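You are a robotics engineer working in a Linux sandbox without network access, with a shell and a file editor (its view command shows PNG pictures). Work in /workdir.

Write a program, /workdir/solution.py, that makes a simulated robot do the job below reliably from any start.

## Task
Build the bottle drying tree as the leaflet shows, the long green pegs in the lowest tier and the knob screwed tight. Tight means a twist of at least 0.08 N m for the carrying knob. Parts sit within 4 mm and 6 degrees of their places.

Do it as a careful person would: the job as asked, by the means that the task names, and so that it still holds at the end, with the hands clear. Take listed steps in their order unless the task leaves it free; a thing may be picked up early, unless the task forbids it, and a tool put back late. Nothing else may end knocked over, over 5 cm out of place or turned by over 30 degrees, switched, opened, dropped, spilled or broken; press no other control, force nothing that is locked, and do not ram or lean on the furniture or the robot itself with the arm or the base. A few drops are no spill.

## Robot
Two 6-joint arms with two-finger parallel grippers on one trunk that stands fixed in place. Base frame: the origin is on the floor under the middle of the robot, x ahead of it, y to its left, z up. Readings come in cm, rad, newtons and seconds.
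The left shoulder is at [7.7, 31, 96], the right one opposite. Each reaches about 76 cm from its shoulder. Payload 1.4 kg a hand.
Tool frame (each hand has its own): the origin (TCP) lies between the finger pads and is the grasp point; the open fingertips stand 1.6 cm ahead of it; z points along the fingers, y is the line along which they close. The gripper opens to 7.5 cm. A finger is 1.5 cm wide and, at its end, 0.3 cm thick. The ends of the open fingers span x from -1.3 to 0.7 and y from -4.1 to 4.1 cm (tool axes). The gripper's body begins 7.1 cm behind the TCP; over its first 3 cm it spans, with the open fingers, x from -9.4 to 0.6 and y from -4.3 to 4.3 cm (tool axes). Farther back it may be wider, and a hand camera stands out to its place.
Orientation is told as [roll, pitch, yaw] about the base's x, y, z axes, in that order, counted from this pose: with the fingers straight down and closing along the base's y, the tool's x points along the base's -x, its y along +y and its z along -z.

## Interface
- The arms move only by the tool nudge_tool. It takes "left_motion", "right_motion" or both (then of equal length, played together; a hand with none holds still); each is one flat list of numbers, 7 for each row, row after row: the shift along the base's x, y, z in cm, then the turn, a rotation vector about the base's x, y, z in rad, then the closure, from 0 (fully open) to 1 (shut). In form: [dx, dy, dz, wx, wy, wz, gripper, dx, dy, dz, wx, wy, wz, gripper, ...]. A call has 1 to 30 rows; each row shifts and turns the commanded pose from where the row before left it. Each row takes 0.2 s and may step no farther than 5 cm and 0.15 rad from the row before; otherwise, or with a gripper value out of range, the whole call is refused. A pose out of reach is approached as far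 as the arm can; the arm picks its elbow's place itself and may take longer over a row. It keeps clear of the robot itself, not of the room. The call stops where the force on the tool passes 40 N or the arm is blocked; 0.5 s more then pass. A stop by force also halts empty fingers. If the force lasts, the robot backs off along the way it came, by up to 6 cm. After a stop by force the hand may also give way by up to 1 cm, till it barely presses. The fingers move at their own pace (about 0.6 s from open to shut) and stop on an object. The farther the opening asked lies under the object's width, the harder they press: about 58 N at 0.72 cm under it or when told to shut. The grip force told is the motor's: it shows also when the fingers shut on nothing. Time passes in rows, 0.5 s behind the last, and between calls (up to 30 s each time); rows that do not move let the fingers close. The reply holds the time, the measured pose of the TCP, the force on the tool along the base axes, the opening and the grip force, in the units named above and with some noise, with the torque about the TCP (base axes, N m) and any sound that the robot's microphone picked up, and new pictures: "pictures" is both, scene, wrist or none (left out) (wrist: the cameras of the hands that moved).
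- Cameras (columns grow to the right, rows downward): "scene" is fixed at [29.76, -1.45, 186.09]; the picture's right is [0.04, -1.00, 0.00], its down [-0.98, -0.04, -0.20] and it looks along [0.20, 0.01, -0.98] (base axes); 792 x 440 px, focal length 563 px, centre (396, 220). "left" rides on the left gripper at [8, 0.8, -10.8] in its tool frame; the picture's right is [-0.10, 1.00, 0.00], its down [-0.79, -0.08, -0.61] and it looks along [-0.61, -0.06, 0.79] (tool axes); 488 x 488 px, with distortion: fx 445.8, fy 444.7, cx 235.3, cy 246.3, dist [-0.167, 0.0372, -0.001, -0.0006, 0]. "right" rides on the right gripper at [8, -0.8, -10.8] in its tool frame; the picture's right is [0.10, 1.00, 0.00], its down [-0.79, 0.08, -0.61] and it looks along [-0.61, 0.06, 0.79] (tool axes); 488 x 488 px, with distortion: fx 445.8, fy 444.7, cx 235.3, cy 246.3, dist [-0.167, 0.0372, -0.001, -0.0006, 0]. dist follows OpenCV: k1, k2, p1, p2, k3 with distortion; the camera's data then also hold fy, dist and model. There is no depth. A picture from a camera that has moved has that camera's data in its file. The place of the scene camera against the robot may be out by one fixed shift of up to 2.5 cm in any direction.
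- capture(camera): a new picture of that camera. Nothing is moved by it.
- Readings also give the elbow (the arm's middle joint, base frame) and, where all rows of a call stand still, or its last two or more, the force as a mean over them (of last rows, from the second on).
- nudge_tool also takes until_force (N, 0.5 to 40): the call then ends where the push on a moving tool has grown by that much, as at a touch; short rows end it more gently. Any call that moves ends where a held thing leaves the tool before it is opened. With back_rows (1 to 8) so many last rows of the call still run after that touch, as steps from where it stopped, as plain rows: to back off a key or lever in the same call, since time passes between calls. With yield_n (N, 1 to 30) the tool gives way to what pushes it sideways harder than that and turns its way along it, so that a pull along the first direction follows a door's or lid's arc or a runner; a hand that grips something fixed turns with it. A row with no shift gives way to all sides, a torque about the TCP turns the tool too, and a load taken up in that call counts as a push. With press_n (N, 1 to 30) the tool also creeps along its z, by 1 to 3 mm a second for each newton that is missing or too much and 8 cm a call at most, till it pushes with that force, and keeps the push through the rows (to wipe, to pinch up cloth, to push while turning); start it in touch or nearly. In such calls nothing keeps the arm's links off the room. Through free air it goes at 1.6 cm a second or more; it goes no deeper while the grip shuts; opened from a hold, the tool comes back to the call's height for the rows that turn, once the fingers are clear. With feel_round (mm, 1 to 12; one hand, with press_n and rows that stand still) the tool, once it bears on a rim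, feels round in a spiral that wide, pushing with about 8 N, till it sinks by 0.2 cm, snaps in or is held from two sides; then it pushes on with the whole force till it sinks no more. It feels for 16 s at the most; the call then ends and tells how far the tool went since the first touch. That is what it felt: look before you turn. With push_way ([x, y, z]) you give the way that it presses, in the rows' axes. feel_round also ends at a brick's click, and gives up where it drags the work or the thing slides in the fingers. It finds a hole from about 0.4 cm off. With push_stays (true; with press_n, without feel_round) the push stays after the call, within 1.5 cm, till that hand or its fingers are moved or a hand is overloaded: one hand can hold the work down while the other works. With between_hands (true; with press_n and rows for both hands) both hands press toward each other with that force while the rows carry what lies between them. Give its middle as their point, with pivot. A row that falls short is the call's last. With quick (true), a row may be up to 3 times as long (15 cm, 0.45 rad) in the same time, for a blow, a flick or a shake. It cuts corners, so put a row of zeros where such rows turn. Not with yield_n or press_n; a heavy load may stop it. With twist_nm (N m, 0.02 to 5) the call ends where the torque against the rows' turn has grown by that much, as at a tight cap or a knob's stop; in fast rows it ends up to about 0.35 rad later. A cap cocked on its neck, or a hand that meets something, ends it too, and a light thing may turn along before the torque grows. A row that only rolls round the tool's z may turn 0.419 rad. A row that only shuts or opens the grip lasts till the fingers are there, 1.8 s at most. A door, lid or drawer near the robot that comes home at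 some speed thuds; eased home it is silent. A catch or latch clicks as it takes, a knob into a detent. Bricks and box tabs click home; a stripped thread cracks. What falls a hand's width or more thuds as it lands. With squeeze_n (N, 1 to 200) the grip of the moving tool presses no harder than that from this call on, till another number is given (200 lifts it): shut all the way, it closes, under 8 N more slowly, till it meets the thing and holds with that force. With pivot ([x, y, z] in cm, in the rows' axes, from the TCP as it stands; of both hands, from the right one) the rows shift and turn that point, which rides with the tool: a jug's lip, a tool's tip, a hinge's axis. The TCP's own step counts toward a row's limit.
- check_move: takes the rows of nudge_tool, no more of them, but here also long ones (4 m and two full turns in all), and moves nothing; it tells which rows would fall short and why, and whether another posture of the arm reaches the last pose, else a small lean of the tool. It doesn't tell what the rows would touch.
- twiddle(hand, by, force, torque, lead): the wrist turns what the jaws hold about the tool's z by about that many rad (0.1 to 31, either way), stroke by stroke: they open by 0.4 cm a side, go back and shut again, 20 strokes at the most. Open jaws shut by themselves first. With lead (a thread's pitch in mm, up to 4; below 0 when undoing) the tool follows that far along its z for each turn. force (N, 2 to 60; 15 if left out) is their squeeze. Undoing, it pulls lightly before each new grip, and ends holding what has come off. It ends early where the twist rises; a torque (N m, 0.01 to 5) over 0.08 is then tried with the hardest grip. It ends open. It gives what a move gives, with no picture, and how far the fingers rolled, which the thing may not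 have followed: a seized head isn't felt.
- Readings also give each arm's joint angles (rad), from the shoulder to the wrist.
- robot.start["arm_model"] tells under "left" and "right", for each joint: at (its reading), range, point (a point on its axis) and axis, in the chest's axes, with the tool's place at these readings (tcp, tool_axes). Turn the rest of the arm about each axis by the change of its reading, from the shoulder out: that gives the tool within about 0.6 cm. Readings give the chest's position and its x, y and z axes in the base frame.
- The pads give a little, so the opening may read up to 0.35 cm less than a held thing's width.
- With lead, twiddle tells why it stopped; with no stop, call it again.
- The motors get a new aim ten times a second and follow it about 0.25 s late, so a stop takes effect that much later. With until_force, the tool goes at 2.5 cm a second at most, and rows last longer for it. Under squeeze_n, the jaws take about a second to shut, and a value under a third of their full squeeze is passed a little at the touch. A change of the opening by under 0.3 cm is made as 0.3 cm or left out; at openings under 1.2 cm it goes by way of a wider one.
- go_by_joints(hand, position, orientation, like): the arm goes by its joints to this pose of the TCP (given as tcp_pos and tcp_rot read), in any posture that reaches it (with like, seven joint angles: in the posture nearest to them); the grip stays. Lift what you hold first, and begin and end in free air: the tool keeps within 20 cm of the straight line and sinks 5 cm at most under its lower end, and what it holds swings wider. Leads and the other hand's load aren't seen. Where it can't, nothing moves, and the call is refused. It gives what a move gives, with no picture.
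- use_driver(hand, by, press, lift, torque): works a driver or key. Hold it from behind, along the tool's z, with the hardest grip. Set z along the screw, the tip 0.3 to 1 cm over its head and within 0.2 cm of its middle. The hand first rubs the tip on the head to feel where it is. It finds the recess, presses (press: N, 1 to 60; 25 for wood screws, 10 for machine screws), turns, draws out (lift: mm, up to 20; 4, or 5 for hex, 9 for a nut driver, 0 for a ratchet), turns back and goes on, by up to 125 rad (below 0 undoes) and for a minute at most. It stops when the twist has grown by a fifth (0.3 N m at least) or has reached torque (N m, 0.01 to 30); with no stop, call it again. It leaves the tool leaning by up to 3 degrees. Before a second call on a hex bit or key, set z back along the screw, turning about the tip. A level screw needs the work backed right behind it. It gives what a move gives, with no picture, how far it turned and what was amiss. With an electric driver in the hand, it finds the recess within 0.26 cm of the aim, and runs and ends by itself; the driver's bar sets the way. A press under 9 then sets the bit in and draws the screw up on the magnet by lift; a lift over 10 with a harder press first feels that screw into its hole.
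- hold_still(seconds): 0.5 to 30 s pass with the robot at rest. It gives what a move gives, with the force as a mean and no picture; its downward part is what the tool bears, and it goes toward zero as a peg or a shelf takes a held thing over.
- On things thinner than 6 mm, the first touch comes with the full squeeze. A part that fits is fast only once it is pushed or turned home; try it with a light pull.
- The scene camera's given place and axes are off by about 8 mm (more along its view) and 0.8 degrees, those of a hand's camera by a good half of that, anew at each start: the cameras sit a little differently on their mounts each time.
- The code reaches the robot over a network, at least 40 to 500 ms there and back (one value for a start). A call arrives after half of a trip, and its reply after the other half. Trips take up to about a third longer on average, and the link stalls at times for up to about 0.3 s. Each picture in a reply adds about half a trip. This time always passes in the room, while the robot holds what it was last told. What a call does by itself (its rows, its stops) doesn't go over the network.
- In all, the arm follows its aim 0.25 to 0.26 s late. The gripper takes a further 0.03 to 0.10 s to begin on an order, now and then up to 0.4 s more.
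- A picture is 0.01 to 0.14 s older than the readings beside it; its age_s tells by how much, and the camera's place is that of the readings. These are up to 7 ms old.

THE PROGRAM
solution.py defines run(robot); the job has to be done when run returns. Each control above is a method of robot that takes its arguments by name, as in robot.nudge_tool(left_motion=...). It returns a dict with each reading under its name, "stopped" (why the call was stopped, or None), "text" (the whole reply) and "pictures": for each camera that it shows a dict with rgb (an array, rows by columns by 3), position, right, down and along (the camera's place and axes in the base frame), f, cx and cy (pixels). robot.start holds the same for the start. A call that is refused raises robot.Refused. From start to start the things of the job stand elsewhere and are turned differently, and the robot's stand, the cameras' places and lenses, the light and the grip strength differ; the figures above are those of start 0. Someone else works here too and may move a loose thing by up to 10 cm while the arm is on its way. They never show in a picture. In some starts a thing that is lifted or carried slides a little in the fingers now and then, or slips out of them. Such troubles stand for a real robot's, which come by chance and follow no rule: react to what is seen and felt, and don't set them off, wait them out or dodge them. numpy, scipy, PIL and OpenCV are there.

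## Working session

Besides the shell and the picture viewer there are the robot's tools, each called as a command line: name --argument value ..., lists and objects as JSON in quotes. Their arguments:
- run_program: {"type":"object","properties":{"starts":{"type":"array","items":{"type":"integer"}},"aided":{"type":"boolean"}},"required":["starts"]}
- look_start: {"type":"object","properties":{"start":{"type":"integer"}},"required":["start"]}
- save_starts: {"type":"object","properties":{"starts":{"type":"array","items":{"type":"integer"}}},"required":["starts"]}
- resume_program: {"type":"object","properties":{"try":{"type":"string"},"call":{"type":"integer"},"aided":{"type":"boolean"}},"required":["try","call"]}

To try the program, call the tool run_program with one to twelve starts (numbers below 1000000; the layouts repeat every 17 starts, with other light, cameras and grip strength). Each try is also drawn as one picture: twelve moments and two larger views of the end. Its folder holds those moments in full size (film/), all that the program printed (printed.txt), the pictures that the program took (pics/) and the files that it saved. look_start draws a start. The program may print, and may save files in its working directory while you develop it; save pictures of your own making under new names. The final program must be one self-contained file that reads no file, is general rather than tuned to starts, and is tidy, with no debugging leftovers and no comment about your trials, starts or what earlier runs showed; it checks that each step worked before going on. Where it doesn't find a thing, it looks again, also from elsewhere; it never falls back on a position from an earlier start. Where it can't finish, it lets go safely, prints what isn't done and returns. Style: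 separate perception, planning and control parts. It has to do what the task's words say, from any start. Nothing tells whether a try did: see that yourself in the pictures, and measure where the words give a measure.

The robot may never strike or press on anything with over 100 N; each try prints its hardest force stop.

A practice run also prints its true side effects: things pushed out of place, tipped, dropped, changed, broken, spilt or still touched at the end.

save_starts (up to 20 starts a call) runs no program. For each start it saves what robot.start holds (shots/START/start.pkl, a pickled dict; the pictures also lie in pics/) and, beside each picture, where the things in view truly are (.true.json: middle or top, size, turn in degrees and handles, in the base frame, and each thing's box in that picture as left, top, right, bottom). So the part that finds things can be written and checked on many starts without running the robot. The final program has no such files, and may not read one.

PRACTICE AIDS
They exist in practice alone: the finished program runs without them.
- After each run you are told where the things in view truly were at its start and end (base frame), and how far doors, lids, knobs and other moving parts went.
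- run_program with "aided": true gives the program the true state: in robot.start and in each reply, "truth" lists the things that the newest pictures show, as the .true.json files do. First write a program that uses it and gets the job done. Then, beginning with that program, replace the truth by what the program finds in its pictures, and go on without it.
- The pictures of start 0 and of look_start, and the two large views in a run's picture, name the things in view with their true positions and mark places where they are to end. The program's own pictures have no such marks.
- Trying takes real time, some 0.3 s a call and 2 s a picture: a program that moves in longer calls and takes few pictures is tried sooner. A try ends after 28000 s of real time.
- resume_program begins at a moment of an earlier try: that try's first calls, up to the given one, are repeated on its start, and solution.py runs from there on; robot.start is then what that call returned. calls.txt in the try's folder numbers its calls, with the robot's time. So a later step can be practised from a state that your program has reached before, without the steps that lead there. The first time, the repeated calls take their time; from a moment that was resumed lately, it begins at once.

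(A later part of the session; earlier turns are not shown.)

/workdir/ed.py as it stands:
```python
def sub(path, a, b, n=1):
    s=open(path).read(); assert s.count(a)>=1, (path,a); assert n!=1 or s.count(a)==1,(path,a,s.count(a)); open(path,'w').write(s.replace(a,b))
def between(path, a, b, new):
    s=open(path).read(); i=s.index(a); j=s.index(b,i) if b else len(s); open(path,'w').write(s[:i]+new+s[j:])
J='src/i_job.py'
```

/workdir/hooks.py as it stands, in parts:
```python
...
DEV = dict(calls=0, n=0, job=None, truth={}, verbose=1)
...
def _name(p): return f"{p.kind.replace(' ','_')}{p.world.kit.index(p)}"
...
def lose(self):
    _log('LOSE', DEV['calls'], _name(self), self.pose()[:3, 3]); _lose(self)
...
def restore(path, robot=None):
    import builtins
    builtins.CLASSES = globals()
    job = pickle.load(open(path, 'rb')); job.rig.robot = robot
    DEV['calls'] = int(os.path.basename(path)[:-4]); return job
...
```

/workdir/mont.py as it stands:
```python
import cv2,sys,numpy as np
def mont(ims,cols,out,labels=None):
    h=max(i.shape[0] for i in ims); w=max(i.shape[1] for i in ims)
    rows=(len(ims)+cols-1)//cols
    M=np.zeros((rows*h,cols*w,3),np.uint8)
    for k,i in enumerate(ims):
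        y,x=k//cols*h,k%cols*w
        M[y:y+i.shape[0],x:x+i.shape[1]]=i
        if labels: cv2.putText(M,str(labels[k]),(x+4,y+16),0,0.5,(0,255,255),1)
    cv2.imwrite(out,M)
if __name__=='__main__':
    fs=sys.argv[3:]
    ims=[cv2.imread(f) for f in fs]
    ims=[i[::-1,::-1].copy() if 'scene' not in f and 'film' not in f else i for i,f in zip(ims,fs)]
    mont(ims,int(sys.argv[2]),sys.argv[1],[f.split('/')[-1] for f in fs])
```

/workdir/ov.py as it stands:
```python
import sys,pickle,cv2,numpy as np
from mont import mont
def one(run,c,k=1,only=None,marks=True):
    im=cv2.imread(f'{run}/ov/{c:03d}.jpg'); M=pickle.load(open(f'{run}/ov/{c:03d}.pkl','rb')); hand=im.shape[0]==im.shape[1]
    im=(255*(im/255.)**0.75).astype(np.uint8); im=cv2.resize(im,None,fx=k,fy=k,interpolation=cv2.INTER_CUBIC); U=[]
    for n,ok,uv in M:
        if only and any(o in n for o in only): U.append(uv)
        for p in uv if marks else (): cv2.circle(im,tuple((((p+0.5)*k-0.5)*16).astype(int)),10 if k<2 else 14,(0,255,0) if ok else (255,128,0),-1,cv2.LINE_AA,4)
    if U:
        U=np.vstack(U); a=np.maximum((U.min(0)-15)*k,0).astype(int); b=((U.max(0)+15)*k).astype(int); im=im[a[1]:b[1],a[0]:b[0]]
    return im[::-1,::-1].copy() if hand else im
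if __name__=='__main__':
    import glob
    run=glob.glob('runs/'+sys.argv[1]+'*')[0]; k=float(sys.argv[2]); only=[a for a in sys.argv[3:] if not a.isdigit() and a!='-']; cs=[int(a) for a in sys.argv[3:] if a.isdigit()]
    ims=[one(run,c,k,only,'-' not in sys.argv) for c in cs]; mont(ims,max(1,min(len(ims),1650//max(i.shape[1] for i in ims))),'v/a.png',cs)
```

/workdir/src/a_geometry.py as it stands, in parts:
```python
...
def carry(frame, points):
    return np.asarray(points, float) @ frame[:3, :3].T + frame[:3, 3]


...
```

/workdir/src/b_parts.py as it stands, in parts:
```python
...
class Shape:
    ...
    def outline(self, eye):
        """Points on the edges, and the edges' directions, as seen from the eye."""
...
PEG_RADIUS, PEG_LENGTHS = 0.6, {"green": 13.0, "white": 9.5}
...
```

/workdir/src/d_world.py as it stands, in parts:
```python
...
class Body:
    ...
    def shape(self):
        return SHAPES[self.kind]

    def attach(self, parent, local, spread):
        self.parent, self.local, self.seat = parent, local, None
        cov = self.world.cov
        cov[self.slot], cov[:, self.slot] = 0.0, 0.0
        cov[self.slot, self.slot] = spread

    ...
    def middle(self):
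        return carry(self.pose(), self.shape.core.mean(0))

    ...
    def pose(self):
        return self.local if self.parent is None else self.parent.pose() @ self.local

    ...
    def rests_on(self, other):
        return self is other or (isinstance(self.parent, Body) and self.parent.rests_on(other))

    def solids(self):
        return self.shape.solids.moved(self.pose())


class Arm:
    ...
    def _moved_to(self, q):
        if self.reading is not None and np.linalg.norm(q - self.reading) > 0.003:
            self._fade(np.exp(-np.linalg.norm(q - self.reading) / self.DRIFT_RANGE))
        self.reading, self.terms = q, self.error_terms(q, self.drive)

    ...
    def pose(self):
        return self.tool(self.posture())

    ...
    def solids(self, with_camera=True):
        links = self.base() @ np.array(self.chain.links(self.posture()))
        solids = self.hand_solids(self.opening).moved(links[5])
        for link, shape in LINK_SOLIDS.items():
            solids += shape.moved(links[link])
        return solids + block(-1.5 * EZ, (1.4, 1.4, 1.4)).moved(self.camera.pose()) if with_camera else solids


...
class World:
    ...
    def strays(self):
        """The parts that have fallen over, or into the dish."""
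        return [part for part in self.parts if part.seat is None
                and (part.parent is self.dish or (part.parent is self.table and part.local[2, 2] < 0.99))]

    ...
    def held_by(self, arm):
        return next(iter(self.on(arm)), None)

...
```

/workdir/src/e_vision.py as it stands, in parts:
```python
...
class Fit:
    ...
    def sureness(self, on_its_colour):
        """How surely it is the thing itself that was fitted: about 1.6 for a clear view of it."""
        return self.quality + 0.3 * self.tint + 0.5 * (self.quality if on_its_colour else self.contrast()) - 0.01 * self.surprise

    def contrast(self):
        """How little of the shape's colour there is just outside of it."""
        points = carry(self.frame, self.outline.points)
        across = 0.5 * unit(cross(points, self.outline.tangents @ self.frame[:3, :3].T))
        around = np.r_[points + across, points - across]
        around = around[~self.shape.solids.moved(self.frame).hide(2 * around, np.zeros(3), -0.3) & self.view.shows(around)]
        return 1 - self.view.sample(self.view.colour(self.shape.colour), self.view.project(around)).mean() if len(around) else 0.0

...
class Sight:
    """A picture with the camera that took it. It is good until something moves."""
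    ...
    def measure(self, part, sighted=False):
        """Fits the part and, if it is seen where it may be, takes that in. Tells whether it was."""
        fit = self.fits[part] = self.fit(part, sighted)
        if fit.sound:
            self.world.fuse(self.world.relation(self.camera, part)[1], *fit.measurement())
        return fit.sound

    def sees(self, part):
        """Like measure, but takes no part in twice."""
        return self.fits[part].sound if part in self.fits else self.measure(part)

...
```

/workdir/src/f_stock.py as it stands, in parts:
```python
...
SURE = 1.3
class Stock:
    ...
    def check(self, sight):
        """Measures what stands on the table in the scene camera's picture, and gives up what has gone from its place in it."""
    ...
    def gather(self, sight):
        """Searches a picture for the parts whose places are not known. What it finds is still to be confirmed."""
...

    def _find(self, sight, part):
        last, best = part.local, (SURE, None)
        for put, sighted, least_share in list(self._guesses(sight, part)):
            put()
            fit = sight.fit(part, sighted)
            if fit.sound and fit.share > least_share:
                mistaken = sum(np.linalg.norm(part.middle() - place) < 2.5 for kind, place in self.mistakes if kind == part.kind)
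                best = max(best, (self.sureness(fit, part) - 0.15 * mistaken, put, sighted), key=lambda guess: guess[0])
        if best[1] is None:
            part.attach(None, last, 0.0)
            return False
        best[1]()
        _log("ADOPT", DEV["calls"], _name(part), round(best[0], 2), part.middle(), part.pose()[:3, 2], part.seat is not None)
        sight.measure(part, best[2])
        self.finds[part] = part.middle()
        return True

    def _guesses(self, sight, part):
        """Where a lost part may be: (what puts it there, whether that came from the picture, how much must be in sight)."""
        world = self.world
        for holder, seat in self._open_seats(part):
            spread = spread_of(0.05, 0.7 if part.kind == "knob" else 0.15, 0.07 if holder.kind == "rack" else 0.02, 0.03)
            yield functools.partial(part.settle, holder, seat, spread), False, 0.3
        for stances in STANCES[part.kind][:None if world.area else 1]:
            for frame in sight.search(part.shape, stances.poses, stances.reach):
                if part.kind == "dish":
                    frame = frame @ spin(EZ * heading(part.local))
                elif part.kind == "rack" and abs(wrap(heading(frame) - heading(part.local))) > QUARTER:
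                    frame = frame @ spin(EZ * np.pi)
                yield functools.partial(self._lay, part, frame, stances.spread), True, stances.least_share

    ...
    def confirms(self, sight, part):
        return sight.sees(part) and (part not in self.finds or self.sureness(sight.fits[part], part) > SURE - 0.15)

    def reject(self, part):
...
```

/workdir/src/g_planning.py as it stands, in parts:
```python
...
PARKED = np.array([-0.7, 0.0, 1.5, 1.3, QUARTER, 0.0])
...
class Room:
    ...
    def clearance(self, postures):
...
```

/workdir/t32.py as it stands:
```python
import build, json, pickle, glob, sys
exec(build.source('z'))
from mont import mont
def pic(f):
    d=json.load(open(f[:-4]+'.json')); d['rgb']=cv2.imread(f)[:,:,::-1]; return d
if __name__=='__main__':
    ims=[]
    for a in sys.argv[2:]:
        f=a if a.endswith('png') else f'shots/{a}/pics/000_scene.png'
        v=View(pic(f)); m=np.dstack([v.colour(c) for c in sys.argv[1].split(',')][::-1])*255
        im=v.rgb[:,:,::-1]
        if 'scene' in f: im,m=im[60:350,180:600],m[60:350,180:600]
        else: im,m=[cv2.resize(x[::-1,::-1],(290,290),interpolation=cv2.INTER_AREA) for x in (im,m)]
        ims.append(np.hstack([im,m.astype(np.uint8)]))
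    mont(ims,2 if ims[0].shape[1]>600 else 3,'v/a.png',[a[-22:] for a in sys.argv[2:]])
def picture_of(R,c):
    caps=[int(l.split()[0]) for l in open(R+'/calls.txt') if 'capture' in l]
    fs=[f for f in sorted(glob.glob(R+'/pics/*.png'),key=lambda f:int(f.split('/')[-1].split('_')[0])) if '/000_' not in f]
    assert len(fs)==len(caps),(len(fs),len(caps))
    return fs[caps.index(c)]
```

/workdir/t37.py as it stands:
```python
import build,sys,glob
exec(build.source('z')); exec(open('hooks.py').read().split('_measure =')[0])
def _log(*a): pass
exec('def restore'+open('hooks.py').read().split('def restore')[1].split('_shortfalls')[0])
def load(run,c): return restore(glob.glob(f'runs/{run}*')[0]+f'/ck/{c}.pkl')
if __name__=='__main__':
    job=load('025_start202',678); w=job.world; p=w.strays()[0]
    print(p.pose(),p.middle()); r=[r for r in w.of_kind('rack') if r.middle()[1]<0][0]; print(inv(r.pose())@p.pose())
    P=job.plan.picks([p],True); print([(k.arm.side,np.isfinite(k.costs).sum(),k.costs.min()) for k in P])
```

```bash
cd /workdir && sed -n '/STRAY 463/,/STRAY 501/p' runs/025_start202/log.txt | grep -v "rack\|knob\|dish\|tier" | cut -c1-130 | head -40; echo; sed -n '/BRING green/,/TROUBLE 155/p' runs/025_start203/log.txt | grep "^seen\|^reh\|^ENTER\|^BOT\|BAD" | cut -c1-120;  sed -n '/TROUBLE 155/,/SEATED/p' runs/025_start203/log.txt | grep "^seen\|^reh\|^ENTER\|^BOT" | cut -c1-120; grep ENTER runs/025_start203/log.txt
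```

```text
STRAY 463 [('white6', 'table'), ('white7', 'table')] (np.float64(5.83), 'white7', 'right', 90, 1.2)
   c466 white7       ok  sh0.70 q1.00 t1.00 s0.3 mm[ 0.3 -0.1  0.5] deg[0.2 0.6 0.1]
REACH white7 [ 1.31 -1.47 -0.36]
   c471 white7       ok  sh0.47 q1.00 t0.83 s0.3 mm[ 0.1 -0.1 -0.5] deg[ 0.5 -0.2  0.3]
TROUBLE 471 there is no place to put the white down
== CHECKPOINT 471 trouble t=1300.2 cpu=76
   c478 white7       ok  sh0.79 q0.88 t1.00 s0.4 mm[ 2.   0.3 -0.3] deg[ 0.1 -0.3  0.3]
   c478 white7       BAD sh0.50 q0.82 t0.20 s0.7 mm[-0.4 -0.8 -0.6] deg[ 0.1  0.3 -0.3]
seen [ 0.01  1.05 30.11]
rehearsed [-0.07  0.28  0.43]
   c481 white7       ok  sh0.79 q0.84 t1.00 s1.3 mm[-0.9  0.4 -0.2] deg[ 0.   0.  -0.2]
rehearsed [ 1.08 -1.9   1.28]
ENTER white7 0 [ 0.3   1.84 -1.05]
   c486 white7       ok  sh0.79 q0.85 t1.00 s0.1 mm[-0.3 -0.5 -0.4] deg[ 0.   0.1 -0.2]
   c486 white7       BAD sh0.49 q0.86 t0.20 s0.4 mm[-0.6 -0.3 -0.4] deg[ 0.   0.3 -0.4]
seen [ 0.46  0.13 19.4 ]
rehearsed [ 0.35 -0.08  0.31]
   c489 white7       ok  sh0.79 q0.88 t1.00 s2.7 mm[ 0.3  1.1 -0.5] deg[ 0.1 -0.1  0.1]
rehearsed [ 0.03  0.24 -0.24]
ENTER white7 1 [-0.84  0.8  -6.1 ]
   c493 white7       ok  sh0.47 q0.89 t0.95 s0.1 mm[ 0.2  0.2 -0.7] deg[ 0.1 -0.3  0.2]
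BOTTOM [-1.2   1.25 -0.14] 1.3665463660480022 True
   c497 white7       ok  sh0.70 q0.87 t0.95 s0.8 mm[-0.3 -0.1 -0.1] deg[ 0.1  0.3 -0.9]
   c498 white7       ok  sh0.65 q0.93 t0.43 s1.9 mm[ 0.2 -0.   0.1] deg[ 0.1 -0.9  1.1]
== CHECKPOINT 500 step t=1370.7 cpu=78
STRAY 501 [('white6', 'table')] None

seen [-0.34 -3.29 30.93]
rehearsed [-0.38  1.86  0.31]
rehearsed [-0.65 -0.94  0.22]
ENTER green10 0 [-4.63  6.79 -1.08]
seen [ 4.32 -2.72 17.93]
rehearsed [-0.03 -0.04  0.74]
rehearsed [ 0.52 -2.1   0.35]
ENTER green10 1 [-1.51  5.84 -1.88]
seen [ 3.55 -2.26 17.34]
rehearsed [ 0.55 -0.02 -0.35]
rehearsed [ 0.26 -2.3  -1.14]
ENTER green10 2 [-4.07  5.07 -2.02]
seen [ 3.6  -4.02 18.53]
rehearsed [ 2.15 -2.71 -1.66]
rehearsed [-2.81  2.87 -0.48]
ENTER green10 3 [-3.47  5.45 -1.34]
seen [-0.24  0.54 20.6 ]
rehearsed [-2.42  3.06  0.61]
rehearsed [ 1.27 -0.98 -0.55]
ENTER green10 4 [-2.41  4.32  0.03]
seen [-0.74  2.1  28.67]
rehearsed [ 4.97 -4.21  0.57]
rehearsed [-0.64  0.38 -0.48]
ENTER green4 0 [-0.47  0.01 -5.69]
BOTTOM [-2.6   0.26 -1.63] 2.3464865802063493 True
seen [-1.01 -1.33 29.97]
rehearsed [ 0.3  -0.68 -0.57]
rehearsed [0.27 0.22 1.59]
ENTER green2 0 [ 0.26 -1.24 -1.67]
BOTTOM [-1.05 -1.41  4.17] 1.8731793372285472 True
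BOTTOM [-0.41 -1.7  -0.3 ] 1.2306969210655345 True
seen [ 3.61  2.53 28.78]
rehearsed [0.86 0.39 1.42]
rehearsed [ 1.44  0.26 -1.24]
ENTER green12 0 [-0.09 -1.92 -3.68]
BOTTOM [ 0.49 -3.96  1.95] 3.3901143580675654 True
   c305 dish0        BAD sh0.05 q0.52 t1.00 s0.1 mm[-0.  -0.6 -0.6] deg[ 0.1 -0.   0. ]
seen [-2.09  1.52 25.25]
rehearsed [1.8 0.6 1.5]
   c309 dish0        BAD sh0.05 q0.51 t1.00 s0.4 mm[-0.1 -0.2 -0.2] deg[ 0.  0. -0.]
rehearsed [-0.43  0.27  0.82]
ENTER tier17 0 [-0.23  0.13 -6.95]
   c313 dish0        BAD sh0.05 q0.51 t1.00 s0.3 mm[-1.5 -0.2 -0.2] deg[ 0.  0. -0.]
BOTTOM [1.86 0.38 0.36] 1.7936832812283279 True
   c317 dish0        BAD sh0.05 q0.50 t1.00 s0.1 mm[-0.2 -0.1 -0.4] deg[ 0.  0. -0.]
   c331 dish0        BAD sh0.05 q0.63 t1.00 s0.1 mm[-0.4 -0.1  0.1] deg[-0. -0. -0.]
   c332 dish0        BAD sh0.06 q0.76 t1.00 s0.0 mm[0.3 0.1 0.1] deg[-0.  0.  0.]
   c332 tier16       BAD sh0.08 q0.95 t1.00 s0.1 mm[0.2 0.5 0.4] deg[-0.1  0.   0. ]
seen [ 2.14  1.98 28.86]
rehearsed [ 0.29  0.45 -0.16]
   c335 dish0        BAD sh0.05 q0.65 t1.00 s0.1 mm[0.1 0.2 0.1] deg[-0. -0.  0.]
rehearsed [-0.71 -0.41  0.47]
ENTER white6 0 [ 0.02  0.24 -5.81]
   c339 dish0        BAD sh0.05 q0.66 t1.00 s0.2 mm[0.9 0.4 1. ] deg[-0. -0.  0.]
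BOTTOM [ 0.21 -0.1   0.02] 0.16945346437156558 True
   c343 dish0        BAD sh0.05 q0.62 t1.00 s0.0 mm[ 0.3  0.1 -0. ] deg[0. 0. 0.]
   c344 dish0        BAD sh0.07 q0.71 t0.95 s0.3 mm[ 0.7 -0.5 -0.6] deg[0.1 0.1 0. ]
   c344 tier16       BAD sh0.11 q0.81 t1.00 s0.3 mm[ 0.6  0.1 -0.1] deg[-0.   0.1  0.1]
   c358 dish0        BAD sh0.06 q0.91 t1.00 s0.5 mm[1.1 0.3 0.5] deg[-0.1  0.1  0.1]
seen [-0.86  0.26 30.44]
rehearsed [-1.58 -1.39  0.06]
   c362 dish0        BAD sh0.06 q0.93 t1.00 s0.5 mm[-0.4  0.1  0.2] deg[-0.   0.  -0.1]
rehearsed [-1.    0.27 -0.6 ]
ENTER white14 0 [ 0.14  0.35 -5.01]
   c366 dish0        BAD sh0.06 q0.93 t1.00 s0.1 mm[-1.1  0.   0.5] deg[-0. -0. -0.]
BOTTOM [ 0.44  0.53 -1.34] 0.610964985268163 True
   c370 dish0        BAD sh0.07 q0.91 t1.00 s0.4 mm[-1.  -0.1  0.1] deg[ 0. -0. -0.]
   c390 dish0        BAD sh0.06 q1.00 t1.00 s0.6 mm[-0.9 -1.3 -0.4] deg[ 0.1 -0.  -0.1]
   c392 knob18       BAD sh0.14 q0.79 t1.00 s1.2 mm[ 0.3  0.1 -0.4] deg[-0.   0.1 -0. ]
   c392 white7       BAD sh0.64 q0.43 t0.48 s0.5 mm[ 0.  -0.4  0.1] deg[-1.9 -3.1 -0.1]
   c397 green4       BAD sh0.61 q0.89 t0.29 s4.0 mm[ 0.4  0.4 -0.4] deg[-0.  -0.4 -0. ]
   c408 dish0        BAD sh0.09 q0.84 t1.00 s0.2 mm[-0.  -0.9 -0.7] deg[ 0.1 -0.   0. ]
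   c408 tier16       BAD sh0.08 q0.71 t1.00 s0.1 mm[ 0.6 -0.4 -0.1] deg[0. 0. 0.]
   c409 tier16       BAD sh0.14 q0.84 t1.00 s2.5 mm[-0.3  0.5  0. ] deg[-0.   0.1 -0.1]
   c409 tier17       BAD sh0.21 q0.45 t0.75 s0.9 mm[0.1 0.3 0.1] deg[-0.  0. -0.]
   c409 white7       BAD sh0.31 q0.41 t0.58 s7.5 mm[0.  6.3 0.5] deg[ 1.7 -0.5  0. ]
seen [ 1.37 -0.58 32.6 ]
rehearsed [-0.04 -1.81 -0.9 ]
   c412 dish0        BAD sh0.09 q0.82 t1.00 s0.1 mm[ 0.2 -0.  -0. ] deg[0. 0. 0.]
   c412 tier16       BAD sh0.08 q0.63 t1.00 s0.5 mm[ 0.1 -0.2 -0.2] deg[ 0. -0.  0.]
rehearsed [ 0.94 -2.52 -4.06]
ENTER white7 0 [-1.52  0.3  -6.19]
   c416 dish0        BAD sh0.09 q0.82 t1.00 s0.0 mm[0.4 0.  0.2] deg[0. 0. 0.]
   c416 tier16       BAD sh0.08 q0.83 t1.00 s0.2 mm[1.2 0.  0.6] deg[-0. -0.  0.]
BOTTOM [ 2.16 -1.55 13.71] 1.5529047216263336 True
   c418 dish0        BAD sh0.09 q0.86 t1.00 s0.4 mm[-0.5 -0.5 -1.8] deg[0. 0. 0.]
   c418 tier16       BAD sh0.09 q0.79 t1.00 s0.2 mm[ 0.5 -0.3 -0.9] deg[-0.  -0.2  0.1]
BOTTOM [ 2.35 -1.51 14.12] 1.8483136052836326 True
   c422 dish0        BAD sh0.09 q0.84 t1.00 s0.6 mm[-1.2  0.2  0.1] deg[-0. -0. -0.]
   c422 tier16       BAD sh0.09 q0.75 t1.00 s0.9 mm[-1.1 -0.2 -0.8] deg[-0.  -0.2  0.1]
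   c431 dish0        BAD sh0.09 q1.00 t1.00 s0.3 mm[-0.9 -0.2  0. ] deg[ 0.  -0.1 -0.1]
   c431 tier16       BAD sh0.09 q0.75 t1.00 s0.4 mm[-0.7  0.1  0.1] deg[ 0.  -0.1  0. ]
   c438 dish0        BAD sh0.08 q0.83 t1.00 s1.3 mm[-4.9  0.2 -0.7] deg[-0.  -0.1 -0.1]
   c438 tier16       BAD sh0.05 q0.74 t1.00 s1.5 mm[-5.   0.2 -0.4] deg[-0.1 -1.7  0.5]
seen [-4.59 -0.54 32.1 ]
rehearsed [ 0.07  2.09 -1.67]
rehearsed [ 0.43  1.   -1.24]
ENTER white9 0 [ 0.65 -6.09 -0.87]
seen [-3.34  5.62 16.15]
rehearsed [ 0.06 -0.46 -0.08]
rehearsed [-0.7  -0.48 -0.76]
ENTER white9 1 [ 0.15 -1.23 -6.35]
BOTTOM [ 0.1   0.32 -1.  ] 0.5334119808260638 True
seen [ 1.31 -2.15 26.3 ]
rehearsed [-3.1   2.7  -1.58]
rehearsed [1.26 0.65 0.86]
ENTER top_tier15 0 [ 0.59 -0.41 -4.05]
BOTTOM [0.07 1.13 0.53] 1.3393456947877682 True
seen [-0.47 -1.71 31.98]
rehearsed [-2.   -2.1  -0.01]
rehearsed [-0.7   1.23 -0.94]
ENTER white5 0 [ 0.31  0.05 -5.66]
BOTTOM [-0.93 -1.81 -0.03] 1.8970069722619107 True
   c590 tier17       BAD sh0.13 q0.93 t1.00 s0.2 mm[-0.6 -0.2 -0.2] deg[ 0.  -0.1 -0. ]
seen [-1.71  0.53 31.3 ]
rehearsed [ 0.93 -4.06 -2.3 ]
   c594 tier17       BAD sh0.13 q0.91 t1.00 s0.1 mm[ 0.1 -0.1 -0. ] deg[ 0. -0.  0.]
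rehearsed [-0.2   1.34  0.81]
ENTER white11 0 [ 0.09  0.43 -4.84]
   c598 tier17       BAD sh0.13 q0.92 t1.00 s0.1 mm[-0.1 -0.1 -0. ] deg[ 0.  -0.2  0. ]
BOTTOM [-0.14 -0.3  -0.08] 0.30696937541675423 True
   c602 tier17       BAD sh0.11 q0.89 t1.00 s0.1 mm[ 0.1 -0.1 -0.1] deg[-0.   0.1 -0. ]
seen [-2.37 -3.53 28.5 ]
rehearsed [-0.64 -0.33 -0.34]
rehearsed [ 0.19 -0.08  0.26]
ENTER white3 0 [ 0.56  0.3  -5.97]
BOTTOM [ 0.45  0.78 -0.51] 1.1092967577689556 True
   c642 tier17       BAD sh0.13 q0.70 t1.00 s3.3 mm[-6.4  0.5 -0.2] deg[-0.3 -4.2  1. ]
seen [ 3.14 -1.08 30.34]
rehearsed [-1.95  1.79 -0.21]
rehearsed [ 0.24  0.55 -0.9 ]
ENTER white13 0 [-0.48 -1.2  -3.74]
BOTTOM [-0.28  0.36  0.33] 0.6514051040428355 True
seen [-1.2   2.86 27.12]
rehearsed [-1.8   0.04 -0.01]
rehearsed [-0.18  0.9   0.69]
ENTER knob18 0 [ 0.3   0.66 -1.28]
seen [-0.99  1.28 19.03]
rehearsed [ 0.79 -0.96  0.2 ]
rehearsed [ 0.65 -0.28 -0.47]
ENTER knob18 1 [ 0.87 -0.48 -2.73]
BOTTOM [-0.64 -0.49 11.31] 0.8139370389186729 True
   c740 top_tier15   BAD sh0.10 q0.65 t1.00 s0.7 mm[-0.2 -0.7  0.1] deg[-0.5  0.2  0.2]
   c746 tier17       BAD sh0.15 q0.44 t1.00 s0.2 mm[-0.1  0.2 -0. ] deg[ 0.1  0.1 -0.2]
   c746 top_tier15   BAD sh0.09 q0.60 t1.00 s0.2 mm[-0.1  0.3 -0.1] deg[ 0.2 -0.  -0.4]
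   c752 tier17       BAD sh0.15 q0.48 t1.00 s0.7 mm[ 0.1  0.3 -0. ] deg[ 0.2 -0.1 -0.7]
   c752 top_tier15   BAD sh0.10 q0.57 t1.00 s0.1 mm[-0.3 -0.1  0. ] deg[-0.1  0.2 -0. ]
   c758 tier17       BAD sh0.14 q0.49 t1.00 s0.6 mm[-0.1  0.3 -0. ] deg[ 0.2 -0.  -0.5]
   c758 top_tier15   BAD sh0.09 q0.65 t1.00 s0.4 mm[-0.1  0.5 -0.1] deg[ 0.3 -0.1 -0.6]
   c764 tier17       BAD sh0.15 q0.45 t1.00 s0.2 mm[ 0.   0.2 -0. ] deg[ 0.1 -0.  -0.2]
   c764 top_tier15   BAD sh0.10 q0.61 t1.00 s0.3 mm[-0.   0.4 -0.1] deg[ 0.3 -0.1 -0.5]
   c770 tier17       BAD sh0.14 q0.48 t1.00 s0.7 mm[-0.1  0.3 -0. ] deg[ 0.2  0.  -0.6]
   c770 top_tier15   BAD sh0.10 q0.52 t1.00 s0.0 mm[-0.2 -0.1  0. ] deg[-0.   0.1  0.2]
   c776 tier17       BAD sh0.14 q0.50 t1.00 s0.7 mm[-0.1  0.3 -0. ] deg[ 0.2 -0.  -0.7]
   c776 top_tier15   BAD sh0.09 q0.64 t1.00 s0.6 mm[-0.1  0.6 -0.1] deg[ 0.4 -0.1 -0.7]
   c782 top_tier15   BAD sh0.10 q0.67 t1.00 s0.2 mm[-0.1  0.2 -0. ] deg[ 0.2 -0.1 -0.5]
   c788 tier17       BAD sh0.13 q0.50 t1.00 s0.2 mm[-0.1  0.1 -0. ] deg[ 0.1  0.1 -0.1]
   c788 top_tier15   BAD sh0.08 q0.64 t1.00 s0.1 mm[-0.  -0.3  0.1] deg[-0.2  0.1  0.3]
   c794 tier17       BAD sh0.14 q0.46 t1.00 s0.6 mm[ 0.   0.2 -0. ] deg[ 0.2 -0.1 -0.7]
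   c794 top_tier15   BAD sh0.09 q0.60 t1.00 s0.4 mm[-0.1  0.5 -0.1] deg[ 0.3 -0.1 -0.6]
   c800 tier17       BAD sh0.14 q0.45 t1.00 s0.5 mm[-0.1  0.2 -0. ] deg[ 0.2 -0.  -0.5]
   c800 top_tier15   BAD sh0.09 q0.64 t1.00 s0.4 mm[-0.   0.5 -0.1] deg[ 0.3 -0.1 -0.7]
   c806 tier17       BAD sh0.14 q0.47 t1.00 s0.4 mm[ 0.1  0.2 -0. ] deg[ 0.1 -0.1 -0.5]
   c806 top_tier15   BAD sh0.09 q0.60 t1.00 s0.2 mm[ 0.   0.3 -0. ] deg[ 0.2 -0.1 -0.5]
   c812 tier17       BAD sh0.14 q0.44 t1.00 s0.5 mm[-0.2  0.2 -0. ] deg[ 0.2  0.1 -0.3]
   c812 top_tier15   BAD sh0.09 q0.66 t1.00 s0.5 mm[-0.2  0.6 -0.1] deg[ 0.4 -0.  -0.6]
   c818 tier17       BAD sh0.13 q0.47 t1.00 s0.2 mm[-0.1  0.2 -0. ] deg[ 0.1  0.  -0.2]
   c818 top_tier15   BAD sh0.08 q0.62 t1.00 s0.2 mm[-0.1  0.3 -0.1] deg[ 0.2 -0.  -0.4]
   c824 tier17       BAD sh0.14 q0.44 t1.00 s0.6 mm[ 0.   0.2 -0. ] deg[ 0.2 -0.1 -0.7]
   c824 top_tier15   BAD sh0.09 q0.55 t1.00 s0.4 mm[-0.3 -0.4  0.1] deg[-0.2  0.3  0.6]
   c830 tier17       BAD sh0.14 q0.45 t1.00 s0.5 mm[ 0.   0.2 -0. ] deg[ 0.2 -0.1 -0.6]
   c830 top_tier15   BAD sh0.09 q0.67 t1.00 s0.6 mm[ 0.   0.6 -0.1] deg[ 0.4 -0.2 -0.8]
   c836 tier17       BAD sh0.14 q0.42 t1.00 s0.4 mm[-0.   0.2 -0. ] deg[ 0.2  0.  -0.5]
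   c836 top_tier15   BAD sh0.09 q0.67 t1.00 s0.4 mm[-0.1  0.5 -0.1] deg[ 0.3 -0.1 -0.6]
   c842 tier17       BAD sh0.13 q0.45 t1.00 s0.3 mm[ 0.   0.2 -0. ] deg[ 0.1 -0.  -0.4]
   c842 top_tier15   BAD sh0.08 q0.72 t1.00 s0.4 mm[-0.   0.5 -0.1] deg[ 0.3 -0.1 -0.6]
   c848 tier17       BAD sh0.13 q0.52 t1.00 s0.2 mm[-0.1  0.1 -0. ] deg[ 0.1  0.  -0.3]
   c848 top_tier15   BAD sh0.08 q0.77 t1.00 s2.0 mm[-0.7 -0.9  0.2] deg[-0.5  0.7  1.3]
   c854 tier17       BAD sh0.14 q0.46 t1.00 s0.5 mm[-0.   0.2 -0. ] deg[ 0.1 -0.  -0.6]
   c854 top_tier15   BAD sh0.10 q0.49 t1.00 s0.1 mm[-0.2 -0.1  0. ] deg[-0.1  0.2  0.3]
   c860 tier17       BAD sh0.14 q0.44 t1.00 s0.3 mm[ 0.   0.2 -0. ] deg[ 0.1 -0.1 -0.5]
   c860 top_tier15   BAD sh0.09 q0.60 t1.00 s0.2 mm[-0.1  0.4 -0.1] deg[ 0.2  0.  -0.4]
   c866 tier17       BAD sh0.13 q0.47 t1.00 s0.3 mm[ 0.1  0.2 -0. ] deg[ 0.1 -0.1 -0.4]
   c866 top_tier15   BAD sh0.08 q0.73 t1.00 s1.5 mm[-0.5 -0.8  0.2] deg[-0.5  0.6  1.2]
   c872 tier17       BAD sh0.13 q0.47 t1.00 s0.2 mm[ 0.   0.1 -0. ] deg[ 0.1 -0.  -0.4]
   c872 top_tier15   BAD sh0.08 q0.66 t1.00 s0.3 mm[-0.   0.4 -0.1] deg[ 0.3 -0.1 -0.5]
   c878 tier17       BAD sh0.13 q0.43 t1.00 s0.3 mm[-0.   0.2 -0. ] deg[ 0.1 -0.  -0.5]
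   c878 top_tier15   BAD sh0.09 q0.63 t1.00 s1.1 mm[-0.5 -0.7  0.1] deg[-0.4  0.5  1. ]
   c884 tier17       BAD sh0.12 q0.47 t1.00 s0.2 mm[-0.1  0.1 -0. ] deg[ 0.1  0.  -0.3]
   c884 top_tier15   BAD sh0.08 q0.67 t1.00 s0.2 mm[-0.1  0.3 -0.1] deg[ 0.2 -0.  -0.4]
   c890 tier17       BAD sh0.14 q0.43 t1.00 s0.5 mm[-0.2  0.2 -0. ] deg[ 0.1  0.1 -0.4]
   c890 top_tier15   BAD sh0.09 q0.67 t1.00 s0.4 mm[-0.1  0.5 -0.1] deg[ 0.3 -0.1 -0.6]
   c896 tier17       BAD sh0.14 q0.48 t1.00 s0.3 mm[-0.1  0.2 -0. ] deg[ 0.1  0.  -0.4]
   c896 top_tier15   BAD sh0.09 q0.46 t1.00 s0.4 mm[-0.4 -0.4  0.1] deg[-0.2  0.4  0.6]
   c902 tier17       BAD sh0.12 q0.46 t1.00 s0.2 mm[ 0.   0.1 -0. ] deg[ 0.1 -0.1 -0.4]
   c902 top_tier15   BAD sh0.08 q0.82 t1.00 s2.4 mm[-0.7 -1.   0.2] deg[-0.6  0.8  1.5]
   c908 tier17       BAD sh0.13 q0.61 t1.00 s0.1 mm[-0.1  0.1 -0. ] deg[ 0.1  0.  -0.1]
   c908 top_tier15   BAD sh0.09 q0.69 t1.00 s1.1 mm[-0.6 -0.5  0.1] deg[-0.3  0.6  1. ]
   c914 tier17       BAD sh0.15 q0.62 t1.00 s0.2 mm[ 0.2 -0.2  0. ] deg[-0.1 -0.2 -0.1]
   c914 top_tier15   BAD sh0.10 q0.49 t1.00 s0.4 mm[-0.5  0.4 -0.1] deg[0.3 0.3 0.2]
   c923 top_tier15   BAD sh0.13 q0.92 t1.00 s0.9 mm[ 0.  -0.3  0.4] deg[-0.   0.1  0.1]
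seen [ 0.04  0.59 31.62]
rehearsed [ 1.37 -0.37  0.23]
rehearsed [-1.77  0.83  0.11]
ENTER green10 0 [ 0.16 -0.14 -5.16]
BOTTOM [ 0.16  0.22 -0.96] 0.16008256073206814 True
ENTER tier16 0 [ 0.25 -0.55 -4.11]
ENTER green10 0 [-4.63  6.79 -1.08]
ENTER green10 1 [-1.51  5.84 -1.88]
ENTER green10 2 [-4.07  5.07 -2.02]
ENTER green10 3 [-3.47  5.45 -1.34]
ENTER green10 4 [-2.41  4.32  0.03]
ENTER green10 0 [ 0.16 -0.14 -5.16]
ENTER green4 0 [-0.47  0.01 -5.69]
ENTER green2 0 [ 0.26 -1.24 -1.67]
ENTER green12 0 [-0.09 -1.92 -3.68]
ENTER tier17 0 [-0.23  0.13 -6.95]
ENTER white6 0 [ 0.02  0.24 -5.81]
ENTER white14 0 [ 0.14  0.35 -5.01]
ENTER white7 0 [-1.52  0.3  -6.19]
ENTER white9 0 [ 0.65 -6.09 -0.87]
ENTER white9 1 [ 0.15 -1.23 -6.35]
ENTER top_tier15 0 [ 0.59 -0.41 -4.05]
ENTER white5 0 [ 0.31  0.05 -5.66]
ENTER white11 0 [ 0.09  0.43 -4.84]
ENTER white3 0 [ 0.56  0.3  -5.97]
ENTER white13 0 [-0.48 -1.2  -3.74]
ENTER knob18 0 [ 0.3   0.66 -1.28]
ENTER knob18 1 [ 0.87 -0.48 -2.73]
```

```bash
cd /workdir && python3 ov.py 025_start202 1 428 436 442
```

```text
(no output)
```

View /workdir/v/a.png

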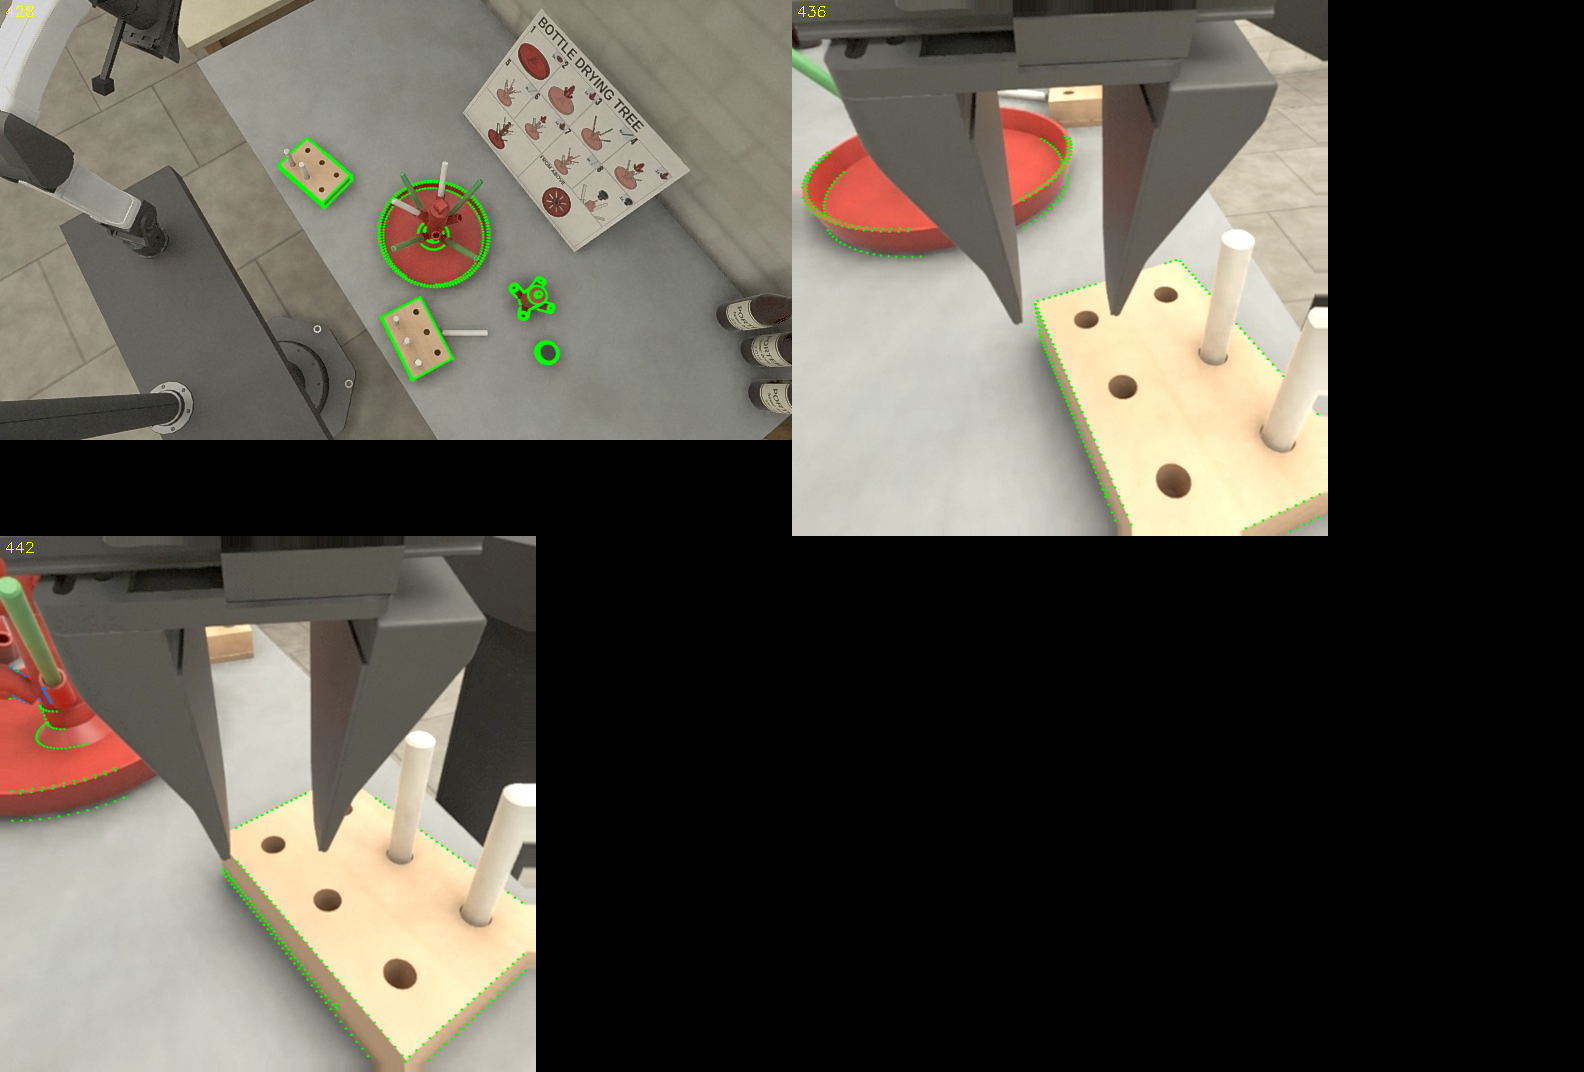

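```bash
cd /workdir && python3 - <<'E'
from ed import *
F='src/f_stock.py'
between(F,"    def _find(self, sight, part):","    def _guesses(",'''    def _find(self, sight, part):
        last, hint, best = part.local, part.middle(), (SURE, None)
        for put, sighted, least_share in list(self._guesses(sight, part)):
            put()
            fit = sight.fit(part, sighted)
            if fit.sound and fit.share > least_share and self._has_room(part, sight.camera.pose() @ fit.frame, -0.4):
                mistaken = sum(np.linalg.norm(part.middle() - place) < 2.5 for kind, place in self.mistakes if kind == part.kind)
                remote = max(np.linalg.norm(part.middle() - hint) - 25.0, 0.0) if self.world.area else 0.0
                best = max(best, (self.sureness(fit, part) - 0.15 * mistaken - 0.002 * remote, put, sighted), key=lambda guess: guess[0])
        if best[1] is None:
            part.attach(None, last, 0.0)
            return False
        best[1]()
        _log("ADOPT", DEV["calls"], _name(part), round(best[0], 2), part.middle(), part.pose()[:3, 2], part.seat is not None)
        sight.measure(part, best[2])
        self.finds[part] = part.middle()
        return True

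    def _has_room(self, part, frame, least):
        """Whether a loose part could be at the pose without lying inside of another."""
        others = self.world.solids([each for each in self.world.parts if each.rests_on(part) or each.kind in ("peg", *PEG_LENGTHS)])
        return part.seat is not None or np.percentile(others.clearance(carry(frame, part.shape.core), np.zeros(1)), 20) > least

''')
sub(F,'''        return sight.sees(part) and (part not in self.finds or self.sureness(sight.fits[part], part) > SURE - 0.15)
''','''        if not sight.sees(part) or part not in self.finds:
            return sight.sees(part)
        return self.sureness(sight.fits[part], part) > SURE - 0.15 and self._has_room(part, part.pose(), 0.0)
''')
sub('src/e_vision.py','''        return self.quality + 0.3 * self.tint + 0.5 * (self.quality if on_its_colour else self.contrast()) - 0.01 * self.surprise
''','''        tint = self.tint if len(self.outline.core) else 0.0
        return self.quality + 0.3 * tint + 0.5 * (self.quality if on_its_colour else self.contrast()) - 0.01 * self.surprise
''')
E
cat > t38.py <<'E'
"""offline: the first scene picture after each drop"""
from t37 import *
import t32, json, re, time
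T37=sys.modules['t37']
def truth_at(R,c):
    for l in open(R+'/truth.txt'):
        if int(l.split(' ',1)[0])==c: return json.loads(l.split(' ',1)[1])
def scenes(R): return [int(l.split(' ',1)[0]) for l in open(R+'/truth.txt')]
for R in sorted(sum([glob.glob('runs/'+a+'*') for a in sys.argv[1:]],[])):
    for l in open(R+'/log.txt'):
        if not l.startswith('DROP'): continue
        c=int(l.split()[1]); s=[x for x in scenes(R) if x>c]
        if not s: continue
        job=restore(f'{R}/ck/{c}.pkl'); w=job.world; t=time.process_time()
        part=next(w.held_by(a) for a in w.arms.values() if w.held_by(a)); part.lose()
        for p in w.strays(): p.lose()
        for a in w.arms.values(): a._moved_to(PARKED.copy())
        sight=Sight(w,w.scene_camera,t32.pic(t32.picture_of(R,s[0])))
        job.stock.check(sight); job.stock.gather(sight)
        T=truth_at(R,s[0]); T=T['things'] if isinstance(T,dict) else T
        key={'green':'long','white':'short','knob':'knob'}.get(part.kind,'tier')
        known=[p.middle() for p in w.parts if p not in job.stock.finds]
        cand=[np.array(t_.get('centre',t_.get('middle'))) for t_ in T if key in t_['name']]
        cand=[x for x in cand if min(np.linalg.norm(x-k) for k in known)>2.8]
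        print(R[5:],c,part.kind,'truth',[x.round(1).tolist() for x in cand],'found',[(p.kind,p.middle().round(1).tolist(),round(job.stock.sureness(sight.fits[p],p),2),round(sight.fits[p].share,2)) for p in job.stock.finds],f'{time.process_time()-t:.1f}s',flush=True)
E
OMP_NUM_THREADS=1 python3 t38.py 025 2>&1 | sed 's/np.float..//g'
```

```text
025_start201 69 tier truth [[80.9, 27.5, 78.1], [56.6, 39.1, 76.9]] found [('tier', [57.9, 38.2, 77.3], (1.58), (0.99))] 4.4s
025_start201 116 tier truth [[80.9, 27.5, 78.1], [55.8, 45.4, 78.1]] found [('tier', [56.6, 44.3, 76.7], (1.56), (1.0)), ('tier', [78.7, 27.4, 76.8], (1.56), (1.0))] 8.0s
025_start202 69 tier truth [[51.0, 40.8, 76.9]] found [('tier', [51.5, 41.0, 77.4], (1.68), (1.0))] 4.2s
025_start202 105 tier truth [[59.9, 5.0, 78.6]] found [('tier', [59.0, 7.0, 77.7], (1.45), (0.99))] 4.3s
025_start202 168 green truth [[50.0, 35.3, 74.6]] found [('green', [48.6, 35.1, 75.4], (1.77), (1.0))] 1.3s
025_start202 278 green truth [[52.1, -21.6, 74.6]] found [('green', [51.1, -21.4, 75.3], (1.75), (1.0))] 1.2s
025_start202 350 white truth [[41.8, 17.9, 74.6]] found [('white', [40.5, 18.1, 75.2], (1.53), (1.0))] 2.6s
025_start202 425 white truth [[49.3, -19.1, 74.6]] found [('white', [48.2, -18.8, 75.2], (1.58), (1.0))] 2.7s
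025_start202 452 white truth [[49.3, -19.1, 74.6]] found [('white', [48.2, -18.8, 75.2], (1.58), (1.0)), ('white', [41.6, -9.9, 79.4], (1.41), (0.73))] 5.4s
025_start202 641 white truth [[49.3, 31.2, 76.4]] found [('white', [47.7, 32.4, 75.0], (1.58), (0.68))] 5.5s
025_start203 258 green truth [[69.1, 47.5, 74.6]] found [('green', [68.2, 47.1, 75.3], (1.65), (1.0))] 0.9s
025_start203 383 white truth [[58.7, -20.7, 76.3]] found [('white', [58.8, -20.9, 75.1], (1.58), (0.61))] 2.8s
025_start203 450 white truth [[46.0, 32.2, 77.8]] found [('white', [73.2, 4.7, 75.3], (1.35), (1.0))] 2.7s
025_start203 502 top tier truth [[67.4, -32.6, 77.0]] found [('top tier', [66.5, -31.7, 77.2], (1.64), (1.0))] 3.5s
025_start203 653 white truth [[66.8, 19.0, 74.6]] found [('white', [65.8, 18.9, 75.1], (1.52), (1.0))] 3.1s
025_start205 283 white truth [[37.2, -16.7, 76.3]] found [('white', [36.1, -16.7, 75.2], (1.49), (0.77))] 2.5s
025_start205 463 top tier truth [[77.5, 1.3, 77.0]] found [('top tier', [76.6, 2.3, 77.2], (1.64), (1.0))] 3.5s
025_start205 499 top tier truth [[56.1, -20.3, 78.0]] found [('top tier', [55.6, -20.0, 77.1], (1.57), (1.0))] 3.3s
025_start205 535 top tier truth [[56.0, -24.1, 78.0]] found [('top tier', [55.2, -23.7, 77.1], (1.57), (1.0))] 3.3s
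025_start205 580 white truth [[-22.4, -53.8, 0.6]] found [] 2.6s
025_start205 660 white truth [[17.1, -33.3, 0.6]] found [('white', [46.7, -23.7, 75.5], (1.3), (0.46))] 5.6s
```

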